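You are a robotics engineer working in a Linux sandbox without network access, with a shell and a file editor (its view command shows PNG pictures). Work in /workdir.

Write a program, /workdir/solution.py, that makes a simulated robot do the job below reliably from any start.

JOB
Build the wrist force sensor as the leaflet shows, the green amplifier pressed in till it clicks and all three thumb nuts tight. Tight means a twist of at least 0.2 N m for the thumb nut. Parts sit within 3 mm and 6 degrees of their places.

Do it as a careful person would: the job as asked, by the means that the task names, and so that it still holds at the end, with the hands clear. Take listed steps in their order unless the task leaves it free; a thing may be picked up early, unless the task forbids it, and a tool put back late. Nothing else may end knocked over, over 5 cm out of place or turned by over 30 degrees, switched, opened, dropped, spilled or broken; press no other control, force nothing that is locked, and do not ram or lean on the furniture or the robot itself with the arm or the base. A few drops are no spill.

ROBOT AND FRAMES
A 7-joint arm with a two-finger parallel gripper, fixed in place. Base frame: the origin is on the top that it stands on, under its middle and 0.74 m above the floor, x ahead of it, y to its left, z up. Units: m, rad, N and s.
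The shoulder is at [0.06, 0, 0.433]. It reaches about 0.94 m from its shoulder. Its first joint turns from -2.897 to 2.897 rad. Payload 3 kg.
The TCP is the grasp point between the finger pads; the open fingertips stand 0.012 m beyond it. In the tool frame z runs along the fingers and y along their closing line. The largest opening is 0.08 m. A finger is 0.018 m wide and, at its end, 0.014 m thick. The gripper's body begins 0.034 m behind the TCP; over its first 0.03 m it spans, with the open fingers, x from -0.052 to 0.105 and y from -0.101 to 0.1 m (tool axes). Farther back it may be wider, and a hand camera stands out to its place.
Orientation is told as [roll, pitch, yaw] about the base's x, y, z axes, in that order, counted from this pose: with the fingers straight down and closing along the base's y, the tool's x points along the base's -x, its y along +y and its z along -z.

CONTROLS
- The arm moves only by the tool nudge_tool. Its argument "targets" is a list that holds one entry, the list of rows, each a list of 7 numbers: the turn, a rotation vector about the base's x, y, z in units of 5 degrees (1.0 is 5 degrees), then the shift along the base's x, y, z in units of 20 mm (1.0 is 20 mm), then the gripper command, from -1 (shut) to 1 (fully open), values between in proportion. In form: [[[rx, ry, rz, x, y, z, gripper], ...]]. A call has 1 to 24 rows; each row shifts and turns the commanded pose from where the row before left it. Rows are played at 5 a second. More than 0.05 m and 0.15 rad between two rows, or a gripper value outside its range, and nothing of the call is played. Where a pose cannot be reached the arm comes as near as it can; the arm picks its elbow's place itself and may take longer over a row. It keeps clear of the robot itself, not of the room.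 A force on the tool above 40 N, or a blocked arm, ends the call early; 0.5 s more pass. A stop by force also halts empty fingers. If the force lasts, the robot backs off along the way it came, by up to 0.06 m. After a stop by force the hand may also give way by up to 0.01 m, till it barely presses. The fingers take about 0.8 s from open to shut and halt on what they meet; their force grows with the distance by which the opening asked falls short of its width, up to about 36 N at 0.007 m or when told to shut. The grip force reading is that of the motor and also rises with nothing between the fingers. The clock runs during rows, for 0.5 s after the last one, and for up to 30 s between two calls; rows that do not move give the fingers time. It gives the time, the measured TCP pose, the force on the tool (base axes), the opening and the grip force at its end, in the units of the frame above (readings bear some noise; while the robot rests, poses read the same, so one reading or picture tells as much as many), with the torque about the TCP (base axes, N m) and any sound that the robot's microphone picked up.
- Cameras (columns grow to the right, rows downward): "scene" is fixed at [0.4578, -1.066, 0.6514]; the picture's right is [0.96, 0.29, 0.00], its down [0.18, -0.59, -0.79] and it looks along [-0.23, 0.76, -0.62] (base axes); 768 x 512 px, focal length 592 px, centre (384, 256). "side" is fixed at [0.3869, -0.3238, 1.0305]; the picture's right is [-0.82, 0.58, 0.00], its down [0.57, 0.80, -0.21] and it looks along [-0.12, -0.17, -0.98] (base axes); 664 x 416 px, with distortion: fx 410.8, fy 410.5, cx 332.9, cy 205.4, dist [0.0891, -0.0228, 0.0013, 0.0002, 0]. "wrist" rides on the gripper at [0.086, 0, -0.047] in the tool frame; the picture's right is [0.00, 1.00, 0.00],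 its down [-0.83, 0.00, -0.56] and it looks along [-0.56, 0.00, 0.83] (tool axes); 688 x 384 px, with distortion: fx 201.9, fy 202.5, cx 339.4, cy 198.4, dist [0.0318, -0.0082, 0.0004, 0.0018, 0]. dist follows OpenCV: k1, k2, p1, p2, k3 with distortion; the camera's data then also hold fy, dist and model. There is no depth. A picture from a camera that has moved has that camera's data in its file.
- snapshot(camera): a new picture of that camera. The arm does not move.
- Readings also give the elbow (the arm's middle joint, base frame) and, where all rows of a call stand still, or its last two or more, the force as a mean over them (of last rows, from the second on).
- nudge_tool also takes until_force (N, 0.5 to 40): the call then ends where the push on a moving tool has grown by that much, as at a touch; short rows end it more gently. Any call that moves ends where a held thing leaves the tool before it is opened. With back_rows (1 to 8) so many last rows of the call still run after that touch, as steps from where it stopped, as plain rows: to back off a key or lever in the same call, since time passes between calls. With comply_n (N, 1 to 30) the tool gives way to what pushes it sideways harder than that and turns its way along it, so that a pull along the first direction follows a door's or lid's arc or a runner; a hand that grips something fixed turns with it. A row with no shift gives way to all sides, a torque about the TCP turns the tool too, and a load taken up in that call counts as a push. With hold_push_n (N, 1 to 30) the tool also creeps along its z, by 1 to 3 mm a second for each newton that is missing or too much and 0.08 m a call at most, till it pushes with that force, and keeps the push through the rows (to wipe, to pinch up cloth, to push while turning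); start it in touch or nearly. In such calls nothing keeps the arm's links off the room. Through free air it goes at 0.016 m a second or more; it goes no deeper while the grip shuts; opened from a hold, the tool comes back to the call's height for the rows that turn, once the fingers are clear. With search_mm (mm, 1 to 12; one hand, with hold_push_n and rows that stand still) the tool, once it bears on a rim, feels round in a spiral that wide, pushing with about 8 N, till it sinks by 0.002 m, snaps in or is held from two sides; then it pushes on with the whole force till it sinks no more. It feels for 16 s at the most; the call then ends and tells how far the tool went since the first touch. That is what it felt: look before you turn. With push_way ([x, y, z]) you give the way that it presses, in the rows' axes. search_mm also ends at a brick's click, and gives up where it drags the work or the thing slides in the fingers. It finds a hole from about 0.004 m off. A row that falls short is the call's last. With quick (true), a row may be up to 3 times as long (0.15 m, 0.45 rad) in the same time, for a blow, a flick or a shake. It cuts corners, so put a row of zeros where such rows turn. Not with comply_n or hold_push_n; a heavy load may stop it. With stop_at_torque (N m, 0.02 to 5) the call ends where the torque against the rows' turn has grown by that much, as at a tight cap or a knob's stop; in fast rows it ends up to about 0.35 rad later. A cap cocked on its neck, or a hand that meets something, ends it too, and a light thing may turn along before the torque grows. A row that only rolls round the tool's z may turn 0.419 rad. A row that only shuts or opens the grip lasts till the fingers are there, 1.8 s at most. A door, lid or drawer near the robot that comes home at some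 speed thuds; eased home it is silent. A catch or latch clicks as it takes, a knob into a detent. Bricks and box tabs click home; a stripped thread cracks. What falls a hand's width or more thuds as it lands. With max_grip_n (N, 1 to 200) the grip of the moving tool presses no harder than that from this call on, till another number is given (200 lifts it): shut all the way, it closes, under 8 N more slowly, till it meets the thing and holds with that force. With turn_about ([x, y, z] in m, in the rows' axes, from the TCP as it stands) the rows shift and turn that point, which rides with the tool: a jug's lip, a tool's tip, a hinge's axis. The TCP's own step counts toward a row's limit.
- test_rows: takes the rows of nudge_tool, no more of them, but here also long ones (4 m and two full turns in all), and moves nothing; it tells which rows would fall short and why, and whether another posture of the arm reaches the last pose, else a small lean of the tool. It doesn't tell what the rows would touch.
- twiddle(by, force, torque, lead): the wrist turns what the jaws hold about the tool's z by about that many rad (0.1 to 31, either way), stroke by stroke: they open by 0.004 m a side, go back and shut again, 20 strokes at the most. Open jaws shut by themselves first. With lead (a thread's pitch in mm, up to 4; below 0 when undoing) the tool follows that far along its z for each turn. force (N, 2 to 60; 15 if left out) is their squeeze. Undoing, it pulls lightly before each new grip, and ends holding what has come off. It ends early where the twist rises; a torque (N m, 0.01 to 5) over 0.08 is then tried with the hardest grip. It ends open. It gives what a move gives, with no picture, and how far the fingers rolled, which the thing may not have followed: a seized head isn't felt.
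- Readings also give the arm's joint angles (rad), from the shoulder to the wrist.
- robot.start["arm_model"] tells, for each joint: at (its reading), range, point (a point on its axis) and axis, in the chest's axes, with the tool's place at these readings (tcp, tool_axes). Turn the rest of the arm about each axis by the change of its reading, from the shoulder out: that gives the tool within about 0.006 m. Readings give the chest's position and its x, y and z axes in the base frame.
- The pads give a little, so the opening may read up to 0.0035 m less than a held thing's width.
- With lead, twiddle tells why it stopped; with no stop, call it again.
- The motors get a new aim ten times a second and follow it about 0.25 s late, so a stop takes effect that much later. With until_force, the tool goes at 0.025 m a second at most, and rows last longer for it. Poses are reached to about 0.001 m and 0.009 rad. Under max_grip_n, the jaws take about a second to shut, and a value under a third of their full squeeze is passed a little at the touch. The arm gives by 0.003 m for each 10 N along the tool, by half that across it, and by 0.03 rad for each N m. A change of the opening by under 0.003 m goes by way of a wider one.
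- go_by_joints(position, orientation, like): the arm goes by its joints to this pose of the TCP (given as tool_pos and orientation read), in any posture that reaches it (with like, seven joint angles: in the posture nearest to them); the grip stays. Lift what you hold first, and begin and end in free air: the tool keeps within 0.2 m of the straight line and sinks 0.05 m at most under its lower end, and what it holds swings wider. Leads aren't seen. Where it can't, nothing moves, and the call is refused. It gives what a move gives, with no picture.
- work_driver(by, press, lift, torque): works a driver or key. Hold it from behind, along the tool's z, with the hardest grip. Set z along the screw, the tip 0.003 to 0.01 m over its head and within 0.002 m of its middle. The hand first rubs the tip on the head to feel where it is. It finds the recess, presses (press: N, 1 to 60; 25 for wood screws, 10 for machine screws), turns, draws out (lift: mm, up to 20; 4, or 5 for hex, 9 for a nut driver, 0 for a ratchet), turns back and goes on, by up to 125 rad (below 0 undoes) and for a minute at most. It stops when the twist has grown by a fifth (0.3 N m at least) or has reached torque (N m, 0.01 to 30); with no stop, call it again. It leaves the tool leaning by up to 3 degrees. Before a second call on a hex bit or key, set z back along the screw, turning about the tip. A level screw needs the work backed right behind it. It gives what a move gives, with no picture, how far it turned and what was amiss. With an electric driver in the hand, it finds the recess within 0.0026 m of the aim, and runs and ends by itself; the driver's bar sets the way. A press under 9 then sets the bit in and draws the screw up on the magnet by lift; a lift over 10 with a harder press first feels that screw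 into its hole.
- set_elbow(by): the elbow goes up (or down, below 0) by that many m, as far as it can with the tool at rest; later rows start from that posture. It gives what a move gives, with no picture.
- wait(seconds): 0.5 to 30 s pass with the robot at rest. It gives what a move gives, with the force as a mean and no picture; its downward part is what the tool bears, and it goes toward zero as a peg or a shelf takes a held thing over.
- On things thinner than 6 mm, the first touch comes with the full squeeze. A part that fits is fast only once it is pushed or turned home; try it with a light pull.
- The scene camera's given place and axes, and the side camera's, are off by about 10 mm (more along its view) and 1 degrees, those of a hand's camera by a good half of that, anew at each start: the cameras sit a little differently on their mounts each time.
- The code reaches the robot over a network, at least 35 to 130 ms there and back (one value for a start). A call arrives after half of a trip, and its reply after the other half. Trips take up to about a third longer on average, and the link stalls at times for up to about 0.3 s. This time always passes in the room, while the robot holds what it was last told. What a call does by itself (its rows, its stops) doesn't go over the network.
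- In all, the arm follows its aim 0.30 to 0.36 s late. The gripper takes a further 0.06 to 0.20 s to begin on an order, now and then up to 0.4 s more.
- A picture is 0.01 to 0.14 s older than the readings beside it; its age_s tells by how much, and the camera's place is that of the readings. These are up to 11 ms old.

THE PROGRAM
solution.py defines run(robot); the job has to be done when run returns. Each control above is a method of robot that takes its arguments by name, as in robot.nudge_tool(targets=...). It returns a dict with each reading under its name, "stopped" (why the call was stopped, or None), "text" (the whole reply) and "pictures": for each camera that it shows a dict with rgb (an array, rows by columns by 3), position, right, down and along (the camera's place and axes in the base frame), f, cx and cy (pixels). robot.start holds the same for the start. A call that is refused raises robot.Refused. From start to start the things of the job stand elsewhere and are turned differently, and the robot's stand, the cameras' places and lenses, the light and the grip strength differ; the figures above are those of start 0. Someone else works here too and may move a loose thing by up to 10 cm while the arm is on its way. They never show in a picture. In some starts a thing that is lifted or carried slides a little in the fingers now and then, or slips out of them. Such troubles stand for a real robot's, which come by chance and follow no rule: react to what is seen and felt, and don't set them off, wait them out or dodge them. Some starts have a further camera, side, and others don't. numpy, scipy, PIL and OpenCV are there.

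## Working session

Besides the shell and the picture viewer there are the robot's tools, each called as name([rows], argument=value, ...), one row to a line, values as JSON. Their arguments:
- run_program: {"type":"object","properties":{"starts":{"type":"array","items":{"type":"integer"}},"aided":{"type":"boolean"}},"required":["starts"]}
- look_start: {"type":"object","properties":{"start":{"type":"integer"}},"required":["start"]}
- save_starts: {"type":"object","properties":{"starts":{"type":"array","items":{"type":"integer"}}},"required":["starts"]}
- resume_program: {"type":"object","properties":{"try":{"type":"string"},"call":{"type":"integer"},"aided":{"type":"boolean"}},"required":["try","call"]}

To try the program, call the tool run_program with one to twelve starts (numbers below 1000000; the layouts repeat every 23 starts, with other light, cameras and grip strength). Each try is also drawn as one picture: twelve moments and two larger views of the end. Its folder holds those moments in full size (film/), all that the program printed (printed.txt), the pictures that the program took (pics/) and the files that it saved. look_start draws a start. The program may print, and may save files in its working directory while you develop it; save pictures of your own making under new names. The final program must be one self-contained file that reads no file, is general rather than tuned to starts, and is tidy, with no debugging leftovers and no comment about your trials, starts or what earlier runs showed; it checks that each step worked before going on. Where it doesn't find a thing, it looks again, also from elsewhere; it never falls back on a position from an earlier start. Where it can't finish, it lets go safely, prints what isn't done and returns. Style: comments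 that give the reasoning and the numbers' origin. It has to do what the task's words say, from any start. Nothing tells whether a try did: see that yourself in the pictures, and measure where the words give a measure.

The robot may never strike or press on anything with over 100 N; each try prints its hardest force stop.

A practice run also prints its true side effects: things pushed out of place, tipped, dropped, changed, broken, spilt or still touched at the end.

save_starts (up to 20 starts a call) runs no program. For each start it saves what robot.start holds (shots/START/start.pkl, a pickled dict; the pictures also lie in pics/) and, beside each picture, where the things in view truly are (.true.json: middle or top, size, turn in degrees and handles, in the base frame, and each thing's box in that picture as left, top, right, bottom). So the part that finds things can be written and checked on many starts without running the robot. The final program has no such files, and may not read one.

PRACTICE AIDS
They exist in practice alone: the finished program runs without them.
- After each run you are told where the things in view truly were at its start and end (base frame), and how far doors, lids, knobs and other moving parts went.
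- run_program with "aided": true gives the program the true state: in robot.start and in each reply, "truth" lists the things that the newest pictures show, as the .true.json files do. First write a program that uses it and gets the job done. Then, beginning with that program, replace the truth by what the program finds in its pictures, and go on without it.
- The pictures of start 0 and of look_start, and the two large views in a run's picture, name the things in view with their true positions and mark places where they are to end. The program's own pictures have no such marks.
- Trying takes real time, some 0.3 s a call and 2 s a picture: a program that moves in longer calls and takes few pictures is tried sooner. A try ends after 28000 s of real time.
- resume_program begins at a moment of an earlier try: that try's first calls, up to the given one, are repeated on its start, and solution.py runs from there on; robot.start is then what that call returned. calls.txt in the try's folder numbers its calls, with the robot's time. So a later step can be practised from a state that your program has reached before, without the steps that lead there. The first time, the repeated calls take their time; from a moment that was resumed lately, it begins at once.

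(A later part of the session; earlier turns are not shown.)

```bash
cd /workdir && cat src/30_view.py src/35_fit.py
```

```text
# ---------------------------------------------------------------- pictures

class View:
    """A picture and its camera. The mount is that camera's error: a shift and a rotation vector."""

    def __init__(self, picture, mount=(0.0,) * 6, fingertip=None):
        self.fingertip = fingertip
        self.rgb = np.asarray(picture["rgb"])[..., :3].astype(np.float32)
        self.given_place = np.array(picture["position"], float)
        axes = np.transpose([picture["right"], picture["down"], picture["along"]])
        self.given_axes = Rotation.from_matrix(axes).as_matrix()
        self.focal = np.array([picture["f"], picture.get("fy", picture["f"])])
        self.middle = np.array([picture["cx"], picture["cy"]])
        self.distortion = np.array(picture.get("dist", [0.0] * 5), float)
        self.set_mount(mount)
        # The root evens out the grain and the contrast of edges between dark and bright things.
        self.even = cv2.GaussianBlur(np.sqrt(self.rgb * 255), (0, 0), 0.6)
        red, green, blue = cv2.split(np.log(cv2.GaussianBlur(self.rgb, (0, 0), 0.9) + 4))
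        # Ratios of the channels do not change with light and shade. Counted from the bench's own
        # colour, the commonest mild green, they do not change with the camera's cast either.
        colour = np.dstack([green - (red + blue) / 2, red - blue, (red + green + blue) / 3])
        mild = colour[(abs(colour[..., 0] - 0.19) < 0.08) & (colour[..., 1] > -0.2)]
        colour -= np.median(mild, axis=0) if len(mild) > 100 else (0.17, 0.1, 4.5)
        self.green, self.warm, self.bright = cv2.split(colour)
        self.bench = (abs(self.green) < 0.075) & (self.warm > -0.14) & (self.warm < 0.2)

    @property
    def finger_row(self):
        """The hand's camera sees the hand itself from this row down."""
        return self.project(self.fingertip)[1]

    def set_mount(self, mount):
        self.place = self.given_place + self.given_axes @ mount[:3]
        self.axes = self.given_axes @ Rotation.from_rotvec(mount[3:]).as_matrix()

    def project(self, points):
        """Pixels of these points; those behind the camera or far to its side land off the picture."""
        local = (points - self.place) @ self.axes
        x, y = np.moveaxis(local[..., :2] / np.maximum(local[..., 2:], 1e-4), -1, 0).clip(-2.3, 2.3)
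        k1, k2, p1, p2, _ = self.distortion
        square = np.minimum(x * x + y * y, 5)
        gain = 1 + k1 * square + k2 * square ** 2
        return np.stack([x * gain + 2 * p1 * x * y + p2 * (square + 2 * x * x),
                         y * gain + 2 * p2 * x * y + p1 * (square + 2 * y * y)], -1) * self.focal + self.middle

    def ground(self, pixel, z):
        """Where the ray through a pixel meets the level z, or None."""
        plain = (np.array([[pixel]], float) - self.middle) / self.focal
        ray = self.axes @ np.r_[cv2.undistortPoints(plain, np.eye(3), self.distortion).ravel(), 1]
        return (self.place + ray * (z - self.place[2]) / ray[2])[:2] if ray[2] < -0.2 else None

    def inside(self, pixels):
        return np.all((pixels > 2) & (pixels < np.array(self.rgb.shape[1::-1]) - 3), axis=-1)

    def sample(self, layer, points):
        """A layer's values at these points, zero outside the picture."""
        return read_pixels(layer, self.project(points))


def read_pixels(layer, pixels):
    grid = pixels.reshape(-1, pixels.shape[-2], 2).astype(np.float32)
    values = cv2.remap(layer.astype(np.float32, copy=False), grid, None, cv2.INTER_LINEAR)
    return values.reshape(pixels.shape[:-1] + layer.shape[2:])


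def level_grid(centre, half, cell, z):
    steps = np.arange(-half, half + cell / 2, cell)
    x, y = np.meshgrid(steps + centre[0], steps + centre[1])
    return np.dstack([x, y, np.full_like(x, z)])


def flange_guesses(view, centre=SHOULDER, half=0.76):
    """The likeliest places of the flange: a dark, colourless disc with a pale middle on the bench."""
    cell = 4 * MM
    grid = level_grid(centre, half, cell, DISC_Z)

    def mean(layer, inner, outer):
        radius = np.linalg.norm(level_grid((0, 0), np.ceil(outer / cell) * cell, cell, 0), axis=2)
        kernel = (radius >= inner) & (radius <= outer)
        return cv2.filter2D(view.sample(layer, grid), -1, kernel / kernel.sum())

    grey = (view.green < -0.07) & (abs(view.warm) < 0.35)
    pale_middle = mean(view.bright, 0.009, 0.016) - mean(view.bright, 0.02, 0.028)
    dark = mean(view.bright, 0.078, 0.1) - mean(view.bright, 0.02, 0.05)
    score = (np.minimum(mean(grey, 0, 0.06), mean(view.bench, 0.078, 0.1))
             + 0.5 * pale_middle.clip(-0.5, 0.5) + 0.5 * dark.clip(-0.5, 0.3))
    guesses = []
    while len(guesses) < 3 and score.max() > 0.55:
        best = grid.reshape(-1, 3)[score.argmax()]
        guesses.append((float(score.max()), best[:2]))
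        score[np.linalg.norm(grid - best, axis=2) < 0.09] = 0
    return guesses


# An outline is a table of points on level edges: x, y, z, the outward direction, and the kind of edge.
ANY, BRIGHT_OUTSIDE, DARK_OUTSIDE, LINE = 0, 1, -1, 2


def circle(centre, radius, z, kind=ANY, angles=np.arange(0, 360, 10) * DEG):
    return np.column_stack(np.broadcast_arrays(centre[0] + radius * np.cos(angles),
                                               centre[1] + radius * np.sin(angles), z, angles, kind))


def far_arc(view, centre, radius, z, kind=ANY):
    """The side of a top edge that is seen against the background."""
    away = np.arctan2(centre[1] - view.given_place[1], centre[0] - view.given_place[0])
    return circle(centre, radius, z, kind, away + np.linspace(-100, 100, 26) * DEG)


def square(centre, half, z, yaw, kind=ANY):
    sides = np.repeat(yaw + np.arange(4) * 90 * DEG, 7)
    along = np.tile(np.linspace(-0.7, 0.7, 7), 4) * half
    outline = circle(centre, half, z, kind, sides)
    outline[:, :2] += (along * heading(sides + 90 * DEG)).T
    return outline


def flange_outline(view, centre, yaw):
    return np.concatenate([square(centre, SOCKET_HALF, SOCKET_Z, yaw, LINE),
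                           far_arc(view, centre, DISC_R, DISC_Z, BRIGHT_OUTSIDE), far_arc(view, centre, RIM_R, RIM_Z)])


def find_edges(view, outline, reach):
    """Looks reach pixels to either side of each point. Gives the edge's pixels, normals, and which count."""
    pixels = view.project(outline[:, :3])
    along = view.project(outline[:, :3] + np.c_[heading(outline[:, 3] + 90 * DEG).T, 0 * outline[:, 3]] * 1e-4)
    along = (along - pixels) / np.maximum(np.linalg.norm(along - pixels, axis=1), 1e-9)[:, None]
    normals = along[:, ::-1] * (-1, 1)
    steps = np.arange(-reach - 2, reach + 2.1, 0.5)
    lines = pixels[:, None] + steps[:, None] * normals[:, None]
    profile = np.mean([read_pixels(view.even, lines + k * along[:, None]) for k in (-1, 0, 1)], axis=0)
    rise = profile[:, 5:-1] - profile[:, 1:-5]
    ridge = (2 * profile[:, 3:-3] - profile[:, :-6] - profile[:, 6:]).mean(2)
    kind = outline[:, 4:]
    score = np.select([kind == ANY, kind == LINE], [np.sqrt((rise ** 2).mean(2)), ridge], kind * rise.mean(2))
    best = score.argmax(1).clip(1, score.shape[1] - 2)
    before, peak, after = (score[np.arange(len(best)), best + k] for k in (-1, 0, 1))
    offset = steps[3:-3][best] + 0.25 * (before - after) / np.minimum(before - 2 * peak + after, -1e-6)
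    good = (peak > 5) & (peak >= np.maximum(before, after)) & view.inside(pixels)   # the grain is about 2
    return pixels + offset[:, None] * normals, normals, good


def fit(views, shape, guess, spread, reaches):
    """Fits shape(values, view), an outline, to the edges in the views, searching ever more narrowly.

    spread is how far each value may be off its guess. Gives the values, and the share of the
    outline that lies on an edge.
    """
    values, spread = np.array(guess, float), np.array(spread, float)
    for reach in reaches:
        edges = [find_edges(view, shape(values, view), reach) for view in views]

        def misses(trial):
            outlines = (shape(trial, view)[:, :3] for view in views)
            return np.concatenate([((view.project(outline) - pixels) * normals).sum(1)[good]
                                   for view, outline, (pixels, normals, good) in zip(views, outlines, edges)]
                                  + [0.2 * (trial - guess) / spread])

        values = least_squares(misses, values, loss="cauchy", f_scale=reach / 6, x_scale=spread, max_nfev=10).x
    on_edge = (abs(misses(values)[:-len(values)]) < 0.8).sum()
    return values, on_edge / max(1, sum(view.inside(edge[0]).sum() for view, edge in zip(views, edges)))


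def calibrate(views, guess):
    """Measures the flange and the error of the hand camera's mount together, from views all round.

    Gives the flange's centre, the direction of the stud that the socket faces, and the mount.
    """
    spots = [flange_guesses(view, guess, 0.14) for view in views]
    sights = [(view, view.project(point(spot[0][1], DISC_Z))) for view, spot in zip(views, spots) if spot]
    if len(sights) < 3:
        raise Trouble("the flange is not to be seen")
    spread = np.r_[[6 * MM] * 3, [DEG] * 3, 0.1, 0.1]   # the mount's error as the robot's data give it

    def rough(values):
        for view in views:
            view.set_mount(values[:6])
        return np.concatenate([view.project(point(values[6:], DISC_Z)) - pixel for view, pixel in sights]
                              + [2 * values[:6] / spread[:6]])

    start = least_squares(rough, np.r_[np.zeros(6), guess], loss="cauchy", f_scale=3, x_scale=spread).x
    centre = start[6:]

    def paleness(yaw):
        """The socket's frame repeats every 90 degrees and the pockets every 120: one yaw suits both."""
        pockets = [circle(centre + POCKET_CIRCLE * heading(yaw + turn + 60 * DEG), 7 * MM, DISC_Z - 3 * MM)
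                   for turn in THIRDS]
        return sum(view.sample(view.bright, outline[:, :3]).mean() for view in views
                   for outline in (square(centre, SOCKET_HALF, SOCKET_Z, yaw), np.concatenate(pockets)))

    def shape(values, view):
        view.set_mount(values[:6])
        return flange_outline(view, values[6:8], values[8])

    yaw = max(np.arange(0, 360, 3) * DEG, key=paleness)
    values, share = fit(views, shape, np.r_[start, yaw], np.r_[spread, 1], (5, 3, 2, 2))
    if share < 0.5:
        raise Trouble("the flange is not to be seen")
    return values[6:8], values[8], values[:6]
```

```bash
cd /workdir && cat src/40_find.py src/45_stray.py src/50_bench.py
```

```text
# ---------------------------------------------------------------- finding the parts

def silhouette(view, xy, *rings):
    """The picture's outline of a round thing, given as (radius, z) rings."""
    edges = np.concatenate([circle(xy, *ring)[::2, :3] for ring in rings])
    return cv2.convexHull(view.project(edges).astype(np.float32))


def top_face(kind, xy):
    """Points on a part's top that show its colour."""
    return circle(xy, {RING: RING_WALL, PLATE: 28 * MM}.get(kind, 0.7 * kind.radius), kind.height)[:, :3]


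def centroid(polygon):
    moments = cv2.moments(polygon)
    return np.array([moments["m10"], moments["m01"]]) / max(moments["m00"], 1e-9)


def colour_masks(view):
    """The pixels of each colour of part. The limits lie midway between that colour and the bench's."""
    black = (view.bright < -1.0) & (view.green < 0.05) | (view.bright < -0.5) & (view.green < -0.06)
    return {"green": (view.green > 0.17) & (view.warm < 0.1),
            "metal": (view.green < -0.07) & ((view.bright > -0.5) | (view.warm > 0.3)),
            "yellow": (view.warm > 0.6) & (view.green > -0.15),
            "blue": view.warm < -0.5,
            "black": black & (abs(view.warm) < 0.25)}


def match_blob(view, mask, blob, kind):
    """The part of this kind whose silhouette the blob is, or None."""
    rings = [(kind.radius, 0), (kind.radius, kind.height)]
    if kind is CELL:   # its foot is lost in the shade, and its pin stands out
        rings = [(kind.radius, 7 * MM), rings[1], (2.5 * MM, PIN_Z)]
    pixel = centroid(blob)
    xy = seen = view.ground(pixel, kind.height / 2)
    for _ in range(2):   # perspective shifts a large silhouette's centroid off its middle
        if xy is None or polar(xy)[0] > 0.9:
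            return None
        shape = silhouette(view, xy, *rings)
        back = view.ground(centroid(shape), kind.height / 2)
        xy = None if back is None else xy + seen - back
    common = cv2.intersectConvexConvex(shape, blob)[0]
    if xy is None or common < 0.65 * (cv2.contourArea(shape) + cv2.contourArea(blob) - common):
        return None
    rim = shape[:, 0] - pixel
    size = np.linalg.norm(rim, axis=1, keepdims=True)
    top = top_face(kind, xy)
    # Pictures on the leaflet have the same colours, but no bench round them.
    if read_pixels(view.bench, pixel + rim * (1.2 + 3 / size)).mean() < 0.55 or view.sample(mask, top).mean() < 0.8:
        return None
    if kind in (CAP, BUSH):   # both are yellow, but only a bush has a dark hole on top
        hole = view.sample(view.bright, circle(xy, 2 * MM, kind.height)[:, :3]).min()
        if (hole < np.median(view.sample(view.bright, top)) - 0.45) != (kind is BUSH):
            return None
    return Part(kind, point(xy, kind.height / 2), np.eye(3), size.min() / kind.radius)


def find_parts(view, hidden):
    """The loose parts that stand wholly in view, outside the hidden pixels."""
    parts = []
    border = cv2.dilate(hidden.astype(np.uint8), np.ones((3, 3)))
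    for colour, mask in colour_masks(view).items():
        kinds = [kind for kind in KINDS if kind.colour == colour]
        mask = cv2.morphologyEx((mask & ~hidden).astype(np.uint8), cv2.MORPH_CLOSE, np.ones((3, 3)))
        for contour in cv2.findContours(mask, cv2.RETR_LIST, cv2.CHAIN_APPROX_NONE)[0]:
            whole = view.inside(contour[:, 0]).all() and not border[contour[:, 0, 1], contour[:, 0, 0]].any()
            if whole and cv2.contourArea(contour, oriented=True) < -8:
                corners = contour + np.array([[-0.4, 0], [0.4, 0], [0, -0.4], [0, 0.4]])   # pixels have a width
                blob = cv2.convexHull(corners.reshape(-1, 2).astype(np.float32))
                parts += filter(None, (match_blob(view, mask.astype(np.float32), blob, kind) for kind in kinds))
    return parts


def outline_of(kind, view, xy, yaw, swell, foot=0.0):
    """The edges that show well in any light. Blur makes a thing look larger or smaller by the swell."""
    top = foot + kind.height
    if kind is AMPLIFIER:   # its top, and the chip on it
        return np.concatenate([square(xy, 9.9 * MM + swell, top, yaw), square(xy, 4.6 * MM, top, yaw, BRIGHT_OUTSIDE)])
    if kind is CELL:
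        return circle(xy, kind.radius + swell, top)
    outline = [far_arc(view, xy, kind.radius + swell, top)]
    if kind is BUSH:
        outline.append(circle(xy, BORE_R, top, BRIGHT_OUTSIDE)[::2])
    if kind is RING:
        inner = far_arc(view, xy, 2 * RING_WALL - kind.radius - swell, top)
        outline.append(circle(xy, 2 * RING_WALL - kind.radius - swell, top, ANY, inner[:, 3] + np.pi))
    if kind is PLATE:
        outline += [circle(xy + STUD_CIRCLE * heading(yaw + turn), BORE_R, top, BRIGHT_OUTSIDE)[::3] for turn in THIRDS]
        outline.append(circle(xy, 3.7 * MM, foot + BOSS_Z, BRIGHT_OUTSIDE)[::3])
    return np.concatenate(outline)


def measure(view, part):
    """The standing part as its edges in a close view place it, or None if it is not there."""
    kind, xy = part.kind, part.xy

    def suits(yaw):
        if kind is AMPLIFIER:   # a square reaches farthest at its corners
            corners = circle(xy, 11.5 * MM, kind.height, ANY, yaw + np.arange(45, 360, 90) * DEG)
            return view.sample(view.green, corners[:, :3]).sum()
        holes = [circle(xy + STUD_CIRCLE * heading(yaw + turn), 3 * MM, kind.height) for turn in THIRDS]
        return -view.sample(view.bright, np.concatenate(holes)[:, :3]).sum()

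    yaw = max(np.arange(0, 120, 2) * DEG, key=suits) if kind in (AMPLIFIER, PLATE) else 0.0
    values, share = fit([view], lambda v, view: outline_of(kind, view, v[:2], v[2], v[3]),
                        [*xy, yaw, 0], [5 * MM, 5 * MM, 0.3, 0.3 * MM], (5, 3, 2))
    return standing(kind, values[:2], values[2]) if share > 0.55 else None


def plate_in_hand(view, held, tcp, axes):
    """The held plate, given in the tool's frame, with the turn about its own axis that this view shows."""
    def outline(values, view):
        turned = Part(PLATE, held.middle, held.axes @ spun(values[3]))
        plate = turned.moved(np.r_[values[0], 0, values[1]], Rotation.from_euler("y", values[2]).as_matrix())
        plate, top = plate.moved(tcp, axes), PLATE.height / 2
        front = bearing((0, 0), plate.axes.T @ (view.place - plate.middle))
        edges = [circle((0, 0), PLATE.radius, top, ANY, front + side * np.linspace(25, 100, 14) * DEG) for side in (1, -1)]
        edges += [circle(STUD_CIRCLE * heading(turn), BORE_R, top, BRIGHT_OUTSIDE)[::2] for turn in shown]
        edges = np.concatenate(edges + [circle((0, 0), 3.7 * MM, BOSS_Z - top, BRIGHT_OUTSIDE)[::3]])
        return np.c_[plate.middle + edges[:, :3] @ plate.axes.T, edges[:, 3] + plate.yaw, edges[:, 4]]

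    shown = [turn for turn in THIRDS if held.axes[0, :2] @ heading(turn) > -0.2]   # the holes on the camera's side
    values, share = fit([view], outline, np.zeros(4), [2 * MM, 2 * MM, 3 * DEG, 6 * DEG], (12, 6, 3, 2))
    P('RES in hand', np.round(values[:2] * 1000, 1), np.round(values[2:] / DEG, 1), round(share, 2))  #DEV
    return Part(PLATE, held.middle, held.axes @ spun(values[3])) if share > 0.5 else held


# ---------------------------------------------------------------- parts that lie anyhow

def outline_pixels(view, part):
    return cv2.convexHull(view.project(part.points).astype(np.float32))[:, 0]


class Evidence:
    """What some views say of a part of one colour that is none of the known ones.

    Each view has four layers. The first two are above zero where the picture suits the part's plain surface
    and its markings, the third is the strength of edges, and the last is one. All are zero where the hand or
    a known part of that colour shows.
    """

    def __init__(self, views, kind, known):
        self.views, self.layers = views, []
        for view in views:
            plain = colour_masks(view)[kind.colour]
            marked = (view.bright < -0.3) & ~plain
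            if kind is AMPLIFIER:   # its chip is small enough to take on some green from round it
                marked = (view.bright < -0.3) & (view.green < 0.3)
            if kind is CELL:   # much else is of metal, but nothing else is red, so the band counts double
                marked = (view.warm > 0.3) & (view.green < -0.25)
            plain = plain & ~marked if kind is CELL else plain
            slope = np.sqrt(sum(cv2.Sobel(view.even, -1, *way) ** 2 for way in ((0, 1), (1, 0))).mean(2)) / 8
            layers = np.dstack([2.0 * plain + marked * (kind is CELL) - 1, (2.0 * marked - 1) * (1 + (kind is CELL)),
                                slope / (slope + 10), np.ones_like(slope)]).astype(np.float32)
            free = np.ones(plain.shape, np.uint8)
            free[int(view.finger_row):] = 0
            for part in known:
                if part.kind.colour == kind.colour:
                    cv2.fillConvexPoly(free, np.rint(outline_pixels(view, part)).astype(np.int32), 0)
            self.layers.append(layers * cv2.erode(free, np.ones((3, 3)))[..., None])

    def weigh(self, kind, middles, axes):
        """For each pose: the area that suits the part less that which does not, the area seen, and its edges' strength."""
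        def turned(vectors):
            return vectors @ axes.transpose(0, 2, 1)

        (places, normals, marks), (edges, before, after) = skin(kind), rims(kind)
        places, edges = turned(places) + middles[:, None], turned(edges) + middles[:, None]
        normals, before, after = turned(normals), turned(before), turned(after)
        suits = seen = strength = length = 1e-9
        for view, layers in zip(self.views, self.layers):
            rays, values = view.place - places, view.sample(layers, places)
            area = (normals * rays).sum(2).clip(0) / np.linalg.norm(rays, axis=2) ** 3
            suits += (area * np.where(marks, values[..., 1], values[..., 0])).sum(1)
            seen += (area * values[..., 3]).sum(1)
            rays, values = view.place - edges, view.sample(layers, edges)
            facing = ((before * rays).sum(2) > 0) | ((after * rays).sum(2) > 0)
            strength += (facing * values[..., 2]).sum(1)
            length += (facing * values[..., 3]).sum(1)
        return suits, seen, strength / length

    def likeness(self, part):
        """1 where the part shows just so; less where it does not, or where its colour goes on all round it."""
        suits, seen, _ = self.weigh(part.kind, part.middle[None], part.axes[None])
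        return float(suits[0] / seen[0]) if seen[0] > 1e-3 else -1.0

    def halo(self, part):
        """How much of the part's colour lies round it as well, as round a patch of something larger."""
        around = []
        for view, layers in zip(self.views, self.layers):
            rim = outline_pixels(view, part)
            outward = rim - rim.mean(0)
            size = np.linalg.norm(outward, axis=1, keepdims=True) + 1e-6
            around.append(read_pixels(layers, rim + outward * (0.2 + 3 / size)))
        around = np.concatenate(around)
        return around[:, 0].clip(0).sum() / max(1, around[:, 3].sum())

    def spots(self, kind, centre, reach, bench):
        """The likeliest middles round centre: where all views show the part's colour, on the bench or the sensor."""
        cell = (6 if kind in LARGE else 3) * MM
        radius = np.linalg.norm(level_grid((0, 0), 2 * np.ceil(kind.radius / cell) * cell, cell, 0), axis=2) / kind.radius
        body, around = (radius < 1) & (radius > 0.8 * (kind is RING)), (radius > 1.4) & (radius < 2)
        grids = np.array([level_grid(centre, reach, cell, z) for z in kind.height / 2 + np.arange(0, 90, 10) * MM])
        shown = sum(view.sample(layers[..., :1 + (kind is CELL)].clip(0).sum(2), grids)
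                    for view, layers in zip(self.views, self.layers))
        score = np.array([cv2.filter2D(level, -1, body / body.sum() - around / around.sum()) for level in shown])
        aside = np.linalg.norm(grids[..., :2] - bench.centre, axis=3)
        score[(aside > RIM_R) & (grids[..., 2] > grids[0, ..., 2]) | (aside < DISC_R) & (grids[..., 2] < bench.deck)] = 0
        spots = []
        while len(spots) < 4 and score.max() > 0.3:
            spots.append(grids.reshape(-1, 3)[score.argmax()])
            score[:, np.linalg.norm(grids[0, ..., :2] - spots[-1][:2], axis=2) < 2 * kind.radius] = 0
        return spots

    def best_pose(self, kind, spot, bench):
        """Tries many poses round the spot, then ever closer ones round the better of them. Gives merit and part.

        Things come to rest low, so height counts against a pose. A part and the same part upside down look
        much alike, so poses are also tried turned over.
        """
        random = np.random.default_rng(0)
        axes = Rotation.random(1500, random_state=random)
        if kind in LARGE:   # they do not fall far enough to end on edge
            axes = Rotation.from_rotvec(random.normal(0, 0.15, (300, 3)))
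        middles = spot + random.normal(0, 2 * MM, (len(axes), 3))
        usual = None
        for spread in np.geomspace(1, 0.06, 16):
            matrices = axes.as_matrix()
            depth = -(matrices[:, 2] @ rims(kind)[0].T).min(1)
            aside = np.linalg.norm(middles[:, :2] - bench.centre, axis=1)
            aloft = np.maximum(middles[:, 2], depth + bench.deck * (aside < DISC_R))
            middles[:, 2] = np.where(aside < RIM_R + 0.7 * kind.radius, aloft, depth)   # else it rests on the bench
            suits, seen, edges = self.weigh(kind, middles, matrices)
            usual = usual or np.median(seen)
            merit = suits / usual + 2 * edges - 0.5 * depth / kind.radius
            order = np.argsort(-merit)
            best = Part(kind, middles[order[0]], matrices[order[0]])
            parents = np.repeat(order[:max(4, int(50 * spread))], int(250 / max(4, 50 * spread)))
            change = random.normal(0, spread, (len(parents), 6)) * (np.arange(len(parents)) > 0)[:, None]
            over = (random.random(len(parents)) < 0.2) & change.any(1) & (kind not in LARGE)
            axes = (Rotation.from_rotvec(change[:, 3:] * 3 * MM / kind.radius) * axes[parents]
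                    * Rotation.from_euler("x", over * np.pi))
            middles = middles[parents] + change[:, :3] * 2.5 * MM
        return suits[order[0]] * edges[order[0]], best


def locate(views, kind, centre, reach, bench):
    """A part of this kind round the centre that is none of the known ones, however it lies, or None."""
    evidence = Evidence(views, kind, bench.known())
    rivals = (CAP, BUSH) if kind in (CAP, BUSH) else (kind,)
    parts = [max((evidence.best_pose(rival, spot, bench) for rival in rivals), key=lambda pose: pose[0])[1]
             for spot in evidence.spots(kind, centre, reach, bench)]
    # The real part scores 0.6 or more. Where some other thing stood from the start, a likeness must be better.
    scores = [(evidence.likeness(part) - evidence.halo(part) - 0.3 * bench.intrusion(part.points * (1, 1, 0)))
              * (part.kind is kind) for part in parts]
    P('RES locate', kind.name, [(p.kind.name[-4:], np.round(p.middle * 1000, 1).tolist(), round(p.tilt / DEG), round(float(s), 2)) for p, s in zip(parts, scores)])  #DEV
    if max(scores, default=0) < 0.4:
        return None
    part = parts[np.argmax(scores)]
    over = kind is BUSH and part.tilt > 90 * DEG   # a bush is the same either way up
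    return Part(kind, part.middle, part.axes * (1, -1, -1) if over else part.axes, np.inf)


# ---------------------------------------------------------------- what stands where

STAND = np.array([[-0.2, -0.135, 0.0], [0.147, 0.2, 0.1]])   # corners of the stand that carries the robot
KEEP_OFF = 15 * MM     # the arm's controller holds the gripper's body this far from it
MAP_CELL, MAP_HALF = 8 * MM, 0.64
TALLEST = 0.3          # nothing on the bench is as tall, not even the leaflet
SLOPE = 1.4            # the leaflet leans back by 0.19 m over its 0.265 m


def block(*corners):
    """Points about 8 mm apart on the edges of a hand's piece, from its (x, y, z) corners in mm."""
    return np.concatenate([np.linspace(a, b, int(np.linalg.norm(np.subtract(a, b)) / 8) + 2)
                           for a, b in zip(corners, corners[1:] + corners[:1])]) * MM


def slab(x0, x1, half, z):
    return block((x0, -half, z), (x1, -half, z), (x1, half, z), (x0, half, z))


# The hand in the tool's axes, from the robot's data and from pictures of it.
HAND_BODY = np.concatenate([slab(-15, 15, 101, -34), slab(-5, 5, 101, -34), slab(-19, 19, 101, -50),
                            slab(-25, 25, 101, -72), slab(-30, 30, 101, -92), slab(-52, -34, 17, -43),
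                            slab(-52, -34, 17, -64), slab(-52, -34, 17, -85), slab(-55, 55, 60, -130)])
HAND_CAMERA = np.concatenate([block((72, y, -47), (90, y, -37), (105, y, -55), (85, y, -75), (40, y, -100))
                              for y in (-14, 0, 14)])


def finger_points(opening):
    """The fingers are 14 mm thick at their ends and 26 mm at the hand."""
    gap = opening / MM / 2
    finger = np.concatenate([block((-9, gap, z), (9, gap, z), (9, gap + thick, z), (-9, gap + thick, z))
                             for z, thick in ((12, 14), (2, 15), (-10, 19), (-22, 24))])
    return np.concatenate([finger, finger * (1, -1, 1)])


def hand_points(opening):
    return np.concatenate([HAND_BODY, HAND_CAMERA, finger_points(opening)])


def stand_distance(points):
    """From the robot's stand; in plan if the points have no height."""
    low, high = STAND[:, :points.shape[-1]]
    return np.linalg.norm(np.maximum(np.maximum(low - points, points - high), 0), axis=-1)


def depth_in(region):
    """How far each cell of the map lies inside this region."""
    return cv2.distanceTransform(region.astype(np.uint8), cv2.DIST_L2, 5) * MAP_CELL


class Bench:
    """The sensor as far as it is built, the loose parts, and a map of how high anything else may be."""

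    def __init__(self, centre, yaw):
        self.centre, self.yaw = centre, yaw
        self.fitted = []   # kind and number of each part in the sensor
        self.parts = []
        self.failed = []   # grasps that have not worked
        self.grid = level_grid(centre, MAP_HALF, MAP_CELL, 0)
        self.dark = np.zeros(self.grid.shape[:2], bool)
        self.heights = np.full(self.grid.shape[:2], TALLEST, np.float32)
        self.bare = self.clutter = None

    def seat(self, kind, number):
        """A part as it sits in the sensor. The number tells which pocket or stud."""
        yaw = self.yaw + THIRDS[number] + 60 * DEG * (kind in (CELL, CAP))
        radius = {CELL: POCKET_CIRCLE, CAP: POCKET_CIRCLE, BUSH: STUD_CIRCLE, NUT: STUD_CIRCLE}.get(kind, 0)
        foot = NUT_HOME if kind is NUT and (kind, number) in self.fitted else kind.seat
        return standing(kind, self.centre + radius * heading(yaw), yaw, foot)

    @property
    def deck(self):
        """The lowest level at which a part can lie in the sensor."""
        return BUSH.seat if (PLATE, 0) in self.fitted else CELL.seat

    def short_of(self, kind):
        """Whether fewer parts of this kind are known than the sensor takes."""
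        return sum(part.kind is kind for part in self.known()) < sum(other is kind for other, _ in STEPS)

    def known(self):
        return [self.seat(*place) for place in self.fitted] + self.parts

    def tubes(self, skip=None):
        """The flange and the parts as upright tubes: place, inner and outer radius, top."""
        flange = [(self.centre, 0, *size) for size in ((RIM_R, RIM_Z), (DISC_R, DISC_Z), (1.5 * SOCKET_HALF, SOCKET_Z))]
        studs = [(self.centre + STUD_CIRCLE * heading(self.yaw + turn), 0, STUD_R, STUD_Z) for turn in THIRDS]
        return flange + studs + [tube for part in self.known() if part is not skip for tube in part.tubes]

    def outline(self, view):
        """The edges that show on top of the sensor, as far as it is built."""
        covered = (PLATE, 0) in self.fitted
        shown = [self.seat(kind, number) for kind, number in self.fitted[self.fitted.index((PLATE, 0)) if covered else 0:]]
        edges = [outline_of(part.kind, view, part.xy, part.yaw, 0, part.foot) for part in shown]
        if (RING, 0) not in self.fitted:
            edges.append(flange_outline(view, self.centre, self.yaw))
        return np.concatenate(edges)

    def better_place(self, views):
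        """The flange's centre and yaw by these views, or None unless they fit clearly better than the old ones."""
        def shape(values, view):
            moved = copy(self)
            moved.centre, moved.yaw = values[:2], values[2]
            return moved.outline(view)

        old = np.r_[self.centre, self.yaw]
        share = fit(views, shape, old, [0.01 * MM, 0.01 * MM, 0.01 * DEG], (2,))[1]
        new, better = max((fit(views, shape, old, [4 * MM, 4 * MM, 2 * DEG], reaches)
                           for reaches in ((3, 2), (14, 8, 4, 2))), key=lambda result: result[1])
        P('RES recentre', len(views), np.round((new - old) * (1000, 1000, 1 / DEG), 2), round(share, 2), round(better, 2))  #DEV
        return (new[:2], new[2]) if better > max(0.35, share + 0.1) else None

    def hidden(self, view):
        """The pixels of the hand, and those of the sensor as it will be when it is built."""
        hidden = np.zeros(view.bench.shape, np.uint8)
        hidden[int(view.finger_row):] = 1
        shape = silhouette(view, self.centre, (RIM_R, 0), (RIM_R, RIM_Z), (DISC_R, NUT_HOME + NUT.height))
        return cv2.fillConvexPoly(hidden, shape.astype(np.int32), 1) > 0

    def forget_gone(self, view):
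        """Strikes the parts off the list where this view shows the bare bench."""
        bare = cv2.erode((view.bench & ~self.hidden(view)).astype(np.uint8), np.ones((3, 3)))
        self.parts = [part for part in self.parts if view.sample(bare, part.points).mean() < 0.75]

    def notice(self, view):
        """Brings the list of parts up to date with this view."""
        self.forget_gone(view)
        for new in find_parts(view, self.hidden(view)):
            # No two parts stand within 20 mm of each other, and some kinds come only once.
            same = [old for old in self.parts if apart(old.xy, new.xy) < 0.02 and old.kind is not RING is not new.kind
                    or old.kind is new.kind and old.kind in (AMPLIFIER, *LARGE)]
            if all(new.detail > 0.8 * old.detail or apart(old.xy, new.xy) > 0.02 for old in same):
                self.parts = [part for part in self.parts if part not in same] + [new]

    def map_clutter(self, views):
        """Wherever a ray runs on to the bare bench, nothing stands as high as that ray."""
        for view in views:
            shown = np.arange(len(view.bench))[:, None] < view.finger_row
            self.dark |= view.sample(((view.warm < -0.12) | (view.bright < -0.6)) & shown, self.grid) > 0.5
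            for z in (0.0, 0.03, 0.05, 0.07, 0.1, 0.14, 0.2):
                self.heights[(view.sample(view.bench & shown, self.grid + z * UP) > 0.9) & (self.heights > z)] = z
        # The kit's own parts, and what they hide, are accounted for one by one.
        for xy, radius in [(self.centre, RIM_R)] + [(part.xy, part.kind.radius) for part in self.parts]:
            self.heights[self.distance(xy) < max(radius + 10 * MM, 35 * MM)] = 0
        self.bare = cv2.morphologyEx((self.heights == 0).astype(np.uint8), cv2.MORPH_OPEN, np.ones((5, 5)))
        top = max(cv2.findContours(self.bare, cv2.RETR_EXTERNAL, cv2.CHAIN_APPROX_SIMPLE)[0], key=cv2.contourArea)
        top = cv2.erode(cv2.fillConvexPoly(np.zeros_like(self.bare), cv2.convexHull(top), 1), np.ones((3, 3)))
        # Beyond the bench's edge, dark is the floor; and the robot's stand is known.
        free = self.dark & (top == 0) | (stand_distance(self.grid[..., :2]) < 20 * MM)
        clutter = cv2.morphologyEx(np.where(free, 0, self.heights), cv2.MORPH_OPEN, np.ones((3, 3)))
        clutter = cv2.GaussianBlur(cv2.dilate(clutter, np.ones((3, 3))), (0, 0), 1)
        # What no ray passes over is the leaflet or lies behind it, and rises from its foot no more steeply.
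        self.clutter = np.minimum(clutter, 0.02 + SLOPE * depth_in(clutter > 0.02))

    def distance(self, xy):
        return np.linalg.norm(self.grid[..., :2] - xy, axis=2)

    def clutter_at(self, points):
        return read_pixels(self.clutter, (points[..., :2] - self.grid[0, 0, :2]) / MAP_CELL)

    def intrusion(self, points):
        """The share of these points that lie where something unknown may stand."""
        return np.clip((self.clutter_at(points) - points[:, 2]) / 0.02, 0, 1).mean()

    def ceiling(self, a, b):
        """The tallest unknown thing that the hand, 0.11 m in radius, may pass on its way round the shoulder."""
        way = arc(SHOULDER, gate(a), gate(b), 0.03)
        return float(self.clutter[np.any([self.distance(xy) < 0.12 for xy in way], axis=0)].max(initial=0))

    def clearance(self, points, skip=None):
        """The least distance from these points to the sensor and to the loose parts."""
        least = 1.0
        for xy, inner, outer, top in self.tubes(skip):
            if apart(xy, points[0]) < 0.3:
                radius = np.hypot(*(points[:, :2] - xy).T)
                aside = np.maximum(radius - outer, inner - radius)
                least = min(least, np.hypot(aside.clip(0), (points[:, 2] - top).clip(0)).min())
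        return least

    def lift_needed(self, points, margin):
        """How far each set of points has to rise to pass over everything by the margin.

        Someone may have moved a part unseen, so the tallest one, the ring, is reckoned with everywhere.
        """
        top = np.maximum(self.clutter_at(points), RING.height)
        top[stand_distance(points[..., :2]) < KEEP_OFF + 2 * MM] = STAND[1, 2] + KEEP_OFF
        for xy, _, outer, height in self.tubes():
            if height > RING.height:
                top = np.maximum(top, height * (np.linalg.norm(points[..., :2] - xy, axis=-1) < outer + margin))
        return (top + margin - points[..., 2]).max(-1)

    def free_spots(self, kind, near):
        """Places on the bare bench within easy reach, the roomiest and nearest first."""
        room = depth_in(self.bare)
        for xy, _, outer, _ in self.tubes():
            room = np.minimum(room, self.distance(xy) - outer)
        reach = self.distance(SHOULDER)
        # To take the part again, the hand's body has to fit in beside the sensor and other tall things.
        headroom = np.minimum(self.distance(self.centre) - RIM_R, depth_in(self.clutter < 0.05)) - 0.06
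        score = np.minimum(np.minimum(room - kind.radius, headroom), 0.06) - 0.1 * self.distance(near)
        score[(room < kind.radius + 15 * MM) | (reach < GATE + 0.02) | (reach > 0.66)] = -1
        while score.max() > -1:
            xy = self.grid.reshape(-1, 3)[score.argmax(), :2]
            score[self.distance(xy) < 0.05] = -1
            yield xy
```

```bash
cd /workdir && cat src/60_plan.py
```

```text
# ---------------------------------------------------------------- choosing grasps and ways

# Leaning farther either way, the camera or the hand's back would reach the bench before the fingers.
LEANS = np.array([-25, -15, 0, 15, 30, 40, 50]) * DEG


@dataclass
class Grasp:
    tcp: np.ndarray
    yaw: float
    lean: float
    width: float
    slack: float    # between each open finger and the part
    cost: float = 0.0
    joints: np.ndarray = None

    @property
    def axes(self):
        return attitude(self.yaw, self.lean)

    @property
    def opening(self):
        return self.width + 2 * self.slack

    @property
    def hover(self):
        """Where the hand comes in from, along the fingers, and takes its close look."""
        return self.tcp - self.axes[:, 2] * (max(HOVER_Z - self.tcp[2], 0.04) if self.lean == 0 else 0.09)

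    def is_like(self, other):
        return apart(self.tcp, other.tcp) < 8 * MM and abs(wrap(self.yaw - other.yaw)) < 20 * DEG


def tilts(axis):
    """How far a held part, with this axis in the tool's frame, is off upright at each of the leans."""
    return np.arccos(np.clip(attitude(0 * LEANS, LEANS)[:, 2] @ axis, -1, 1))


def closing_yaws(part):
    """The hand's yaws at which the pads meet the part squarely."""
    kind, axis = part.kind, part.axes[:, 2]
    if kind is AMPLIFIER:
        return [bearing((0, 0), face) + turn for face in part.axes.T if abs(face[2]) < 0.4
                for turn in (-90 * DEG, 90 * DEG)]
    if kind is PLATE and part.stands:   # so that the fingers end up at least 20 degrees from every stud
        return part.yaw + np.add.outer(np.arange(0, 360, 60), (-10, 0, 10)).ravel() * DEG
    yaws = bearing((0, 0), axis) + np.arange(0, 360, 15) * DEG
    along = abs(axis[:2] @ heading(yaws + 90 * DEG))
    return yaws[(along < 0.18) | (along > 0.98)]


def grasps(part, lean):
    """Every way of taking the part with this lean: by its usual place if it is about upright, else by its middle."""
    kind = part.kind
    upright = part.tilt < 30 * DEG
    # The point 7 mm behind the fingertips goes on the part; their lowest corner sets the height.
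    corner = 7 * MM * np.cos(lean) + 9 * MM * abs(np.sin(lean))
    for yaw in closing_yaws(part):
        axes = attitude(yaw, lean)
        if upright:
            tips = part.middle + (kind.grip - kind.height / 2) * part.axes[:, 2]
            anchor, width = tips + corner / part.axes[2, 2] * part.axes[:, 2], kind.width
        else:
            spread = part.points @ axes[:, 1]
            anchor, width = part.middle + (corner - 5 * MM) * UP, np.ptp(spread)
            anchor += ((spread.max() + spread.min()) / 2 - anchor @ axes[:, 1]) * axes[:, 1]
        for side in (1, -1) if kind is RING else (0,):   # the ring is taken by its wall
            tcp = anchor - (TIP - 7 * MM) * axes[:, 2] - side * RING_WALL * axes[:, 1]
            for slack in (5 * MM, 2.5 * MM):
                yield Grasp(tcp, yaw, lean, width, slack, cost=0.3 * (slack < 3 * MM))


def rate(bench, grasp, part=None):
    """Adds the cost of tight quarters to the grasp. Tells whether the hand fits in at all."""
    way = np.linspace(grasp.tcp, grasp.hover, 7)[[0, 1, 2, 4, 6], None]
    fingers, body, camera = ((piece @ grasp.axes.T + way).reshape(-1, 3)
                             for piece in (finger_points(grasp.opening), HAND_BODY, HAND_CAMERA))
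    bulk = np.concatenate([body, camera])
    room = min(stand_distance(body).min() - KEEP_OFF, stand_distance(np.r_[camera, fingers]).min() - 4 * MM,
               bulk[:, 2].min())
    if room > 1.5 * MM:
        room = min(room, bench.clearance(fingers, part), bench.clearance(bulk) - 2 * MM)
    grasp.cost += max(0, 1 - room / (10 * MM)) * 3 + 30 * bench.intrusion(bulk)
    return room > 1.5 * MM


def plan_grasp(bench, arm, part, yaw):
    """The best grasp within reach, or None.

    A standing part is taken with the hand upright if that fits in, as it must else be set down and taken
    again. A fallen one is taken so that leaning the hand the other way will bring it most nearly upright.
    Of grasps that are much alike, that one wins which is nearest to this yaw and to where the hand is.
    """
    options = [grasp for lean in LEANS for grasp in grasps(part, lean)]
    for grasp in options:
        grasp.cost += 0.1 * abs(wrap(grasp.yaw - yaw)) + 0.4 * (apart(grasp.hover, arm.aim) > 0.02) + abs(grasp.lean)
        grasp.cost += 5 * (grasp.lean != 0) if part.stands else 10 * tilts(grasp.axes.T @ part.axes[:, 2]).min()
        grasp.cost += 20 * sum(map(grasp.is_like, bench.failed))
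    best = None
    for grasp in sorted(options, key=lambda grasp: grasp.cost):
        least = best.cost if best else np.inf
        if grasp.cost < least and rate(bench, grasp, part) and grasp.cost < least:
            grasp.joints = arm.kinematics.posture((grasp.hover, grasp.tcp), grasp.axes)
            if grasp.joints is not None and grasp.cost + rolled(grasp.joints) < least:
                grasp.cost += rolled(grasp.joints)
                best = grasp
    return best


def resting_places(bench, arm, held):
    """Poses in which the hand can put down what it holds, the most nearly upright ones first."""
    yaws = yaw_and_lean(arm.axes)[0] + np.array([0, 45, -45, 90, -90, 135, -135, 180]) * DEG
    for lean in LEANS[np.argsort(tilts(held.axes[:, 2]))[:3]]:
        lowest = (np.concatenate([held.points, finger_points(arm.width)]) @ attitude(0, lean)[2]).min()
        for _, xy in zip(range(8), bench.free_spots(held.kind, arm.at[:2])):
            for yaw in yaws:
                place = Grasp(point(xy - attitude(yaw, lean)[:2] @ held.middle, -lowest), yaw, lean, arm.width, 6 * MM)
                if rate(bench, place) and place.cost < 2.6:
                    place.joints = arm.kinematics.posture((place.hover, place.tcp), place.axes)
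                    if place.joints is not None:
                        yield place


def load_points(arm, held):
    return np.concatenate([hand_points(arm.width), held.points])


def margin_for(kind):
    """A part may slide 4 mm down the fingers; tilting by 5 degrees, a large one dips by 5 mm more."""
    return (12 if kind in LARGE else 6) * MM


def low_way(bench, arm, held, tcp, axes):
    """Poses that carry the held part, as low as is safe, to above this pose; or None.

    A part that slips from low down lands upright and near by. On the sensor it would be hard to get at, so
    the way keeps outside it, with the turn of the hand, and comes in from the nearest side.
    """
    step, radius = 18 * MM, RIM_R + held.kind.radius + 20 * MM
    start, goal = (arm.aim + arm.aim_axes @ held.middle)[:2], (tcp + axes @ held.middle)[:2]

    def outside(xy):
        side = xy if apart(xy, bench.centre) > 10 * MM else start
        return bench.centre + max(radius, apart(xy, bench.centre)) * heading(bearing(bench.centre, side))

    first, last = yaw_and_lean(arm.aim_axes), yaw_and_lean(axes)
    direct = arc(SHOULDER, outside(start), outside(goal), step)
    within = np.flatnonzero(np.linalg.norm(direct - bench.centre, axis=1) < radius - 5 * MM)
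    for long_way in (False, True)[:1 + bool(len(within))]:
        way = direct
        if len(within):
            detour = arc(bench.centre, outside(direct[within[0]]), outside(direct[within[-1]]), step, long_way)
            way = np.concatenate([direct[:within[0]], detour, direct[within[-1] + 1:]])
        out, inward = arc(SHOULDER, start, way[0], step)[:-1], arc(SHOULDER, way[-1], goal, step)[1:]
        turn = wrap(last - first)
        for turn in (turn, turn - (np.copysign(2 * np.pi, turn[0]), 0)):
            shares = np.linspace(0, 1, max(2, len(way), int(abs(turn).max() / 0.12) + 1))
            places = np.transpose([np.interp(shares, np.linspace(0, 1, len(way)), way[:, i]) for i in (0, 1)])
            places = np.concatenate([out, places, inward])
            attitudes = attitude(*(first + np.r_[[0] * len(out), shares, [1] * len(inward)][:, None] * turn).T)
            tcps = np.c_[places - attitudes[:, :2] @ held.middle, np.zeros(len(places))]
            points = np.einsum("nij,mj->nmi", attitudes, load_points(arm, held)) + tcps[:, None]
            heights = bench.lift_needed(points, margin_for(held.kind))
            # The arm lags by two rows and cuts corners, so it is to be up that long before and after each obstacle.
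            rows = np.arange(len(heights))
            tcps[:, 2] = (heights - step * (abs(rows[:, None] - rows) - 2).clip(0)).max(1)
            tcps[:, 2] = np.maximum(tcps[:, 2], arm.aim[2] - step * rows)
            poses = list(zip(tcps, attitudes))
            if arm.kinematics.chain(poses + [(tcp, axes)], arm.joints) is not None:
                return poses
    return None
```

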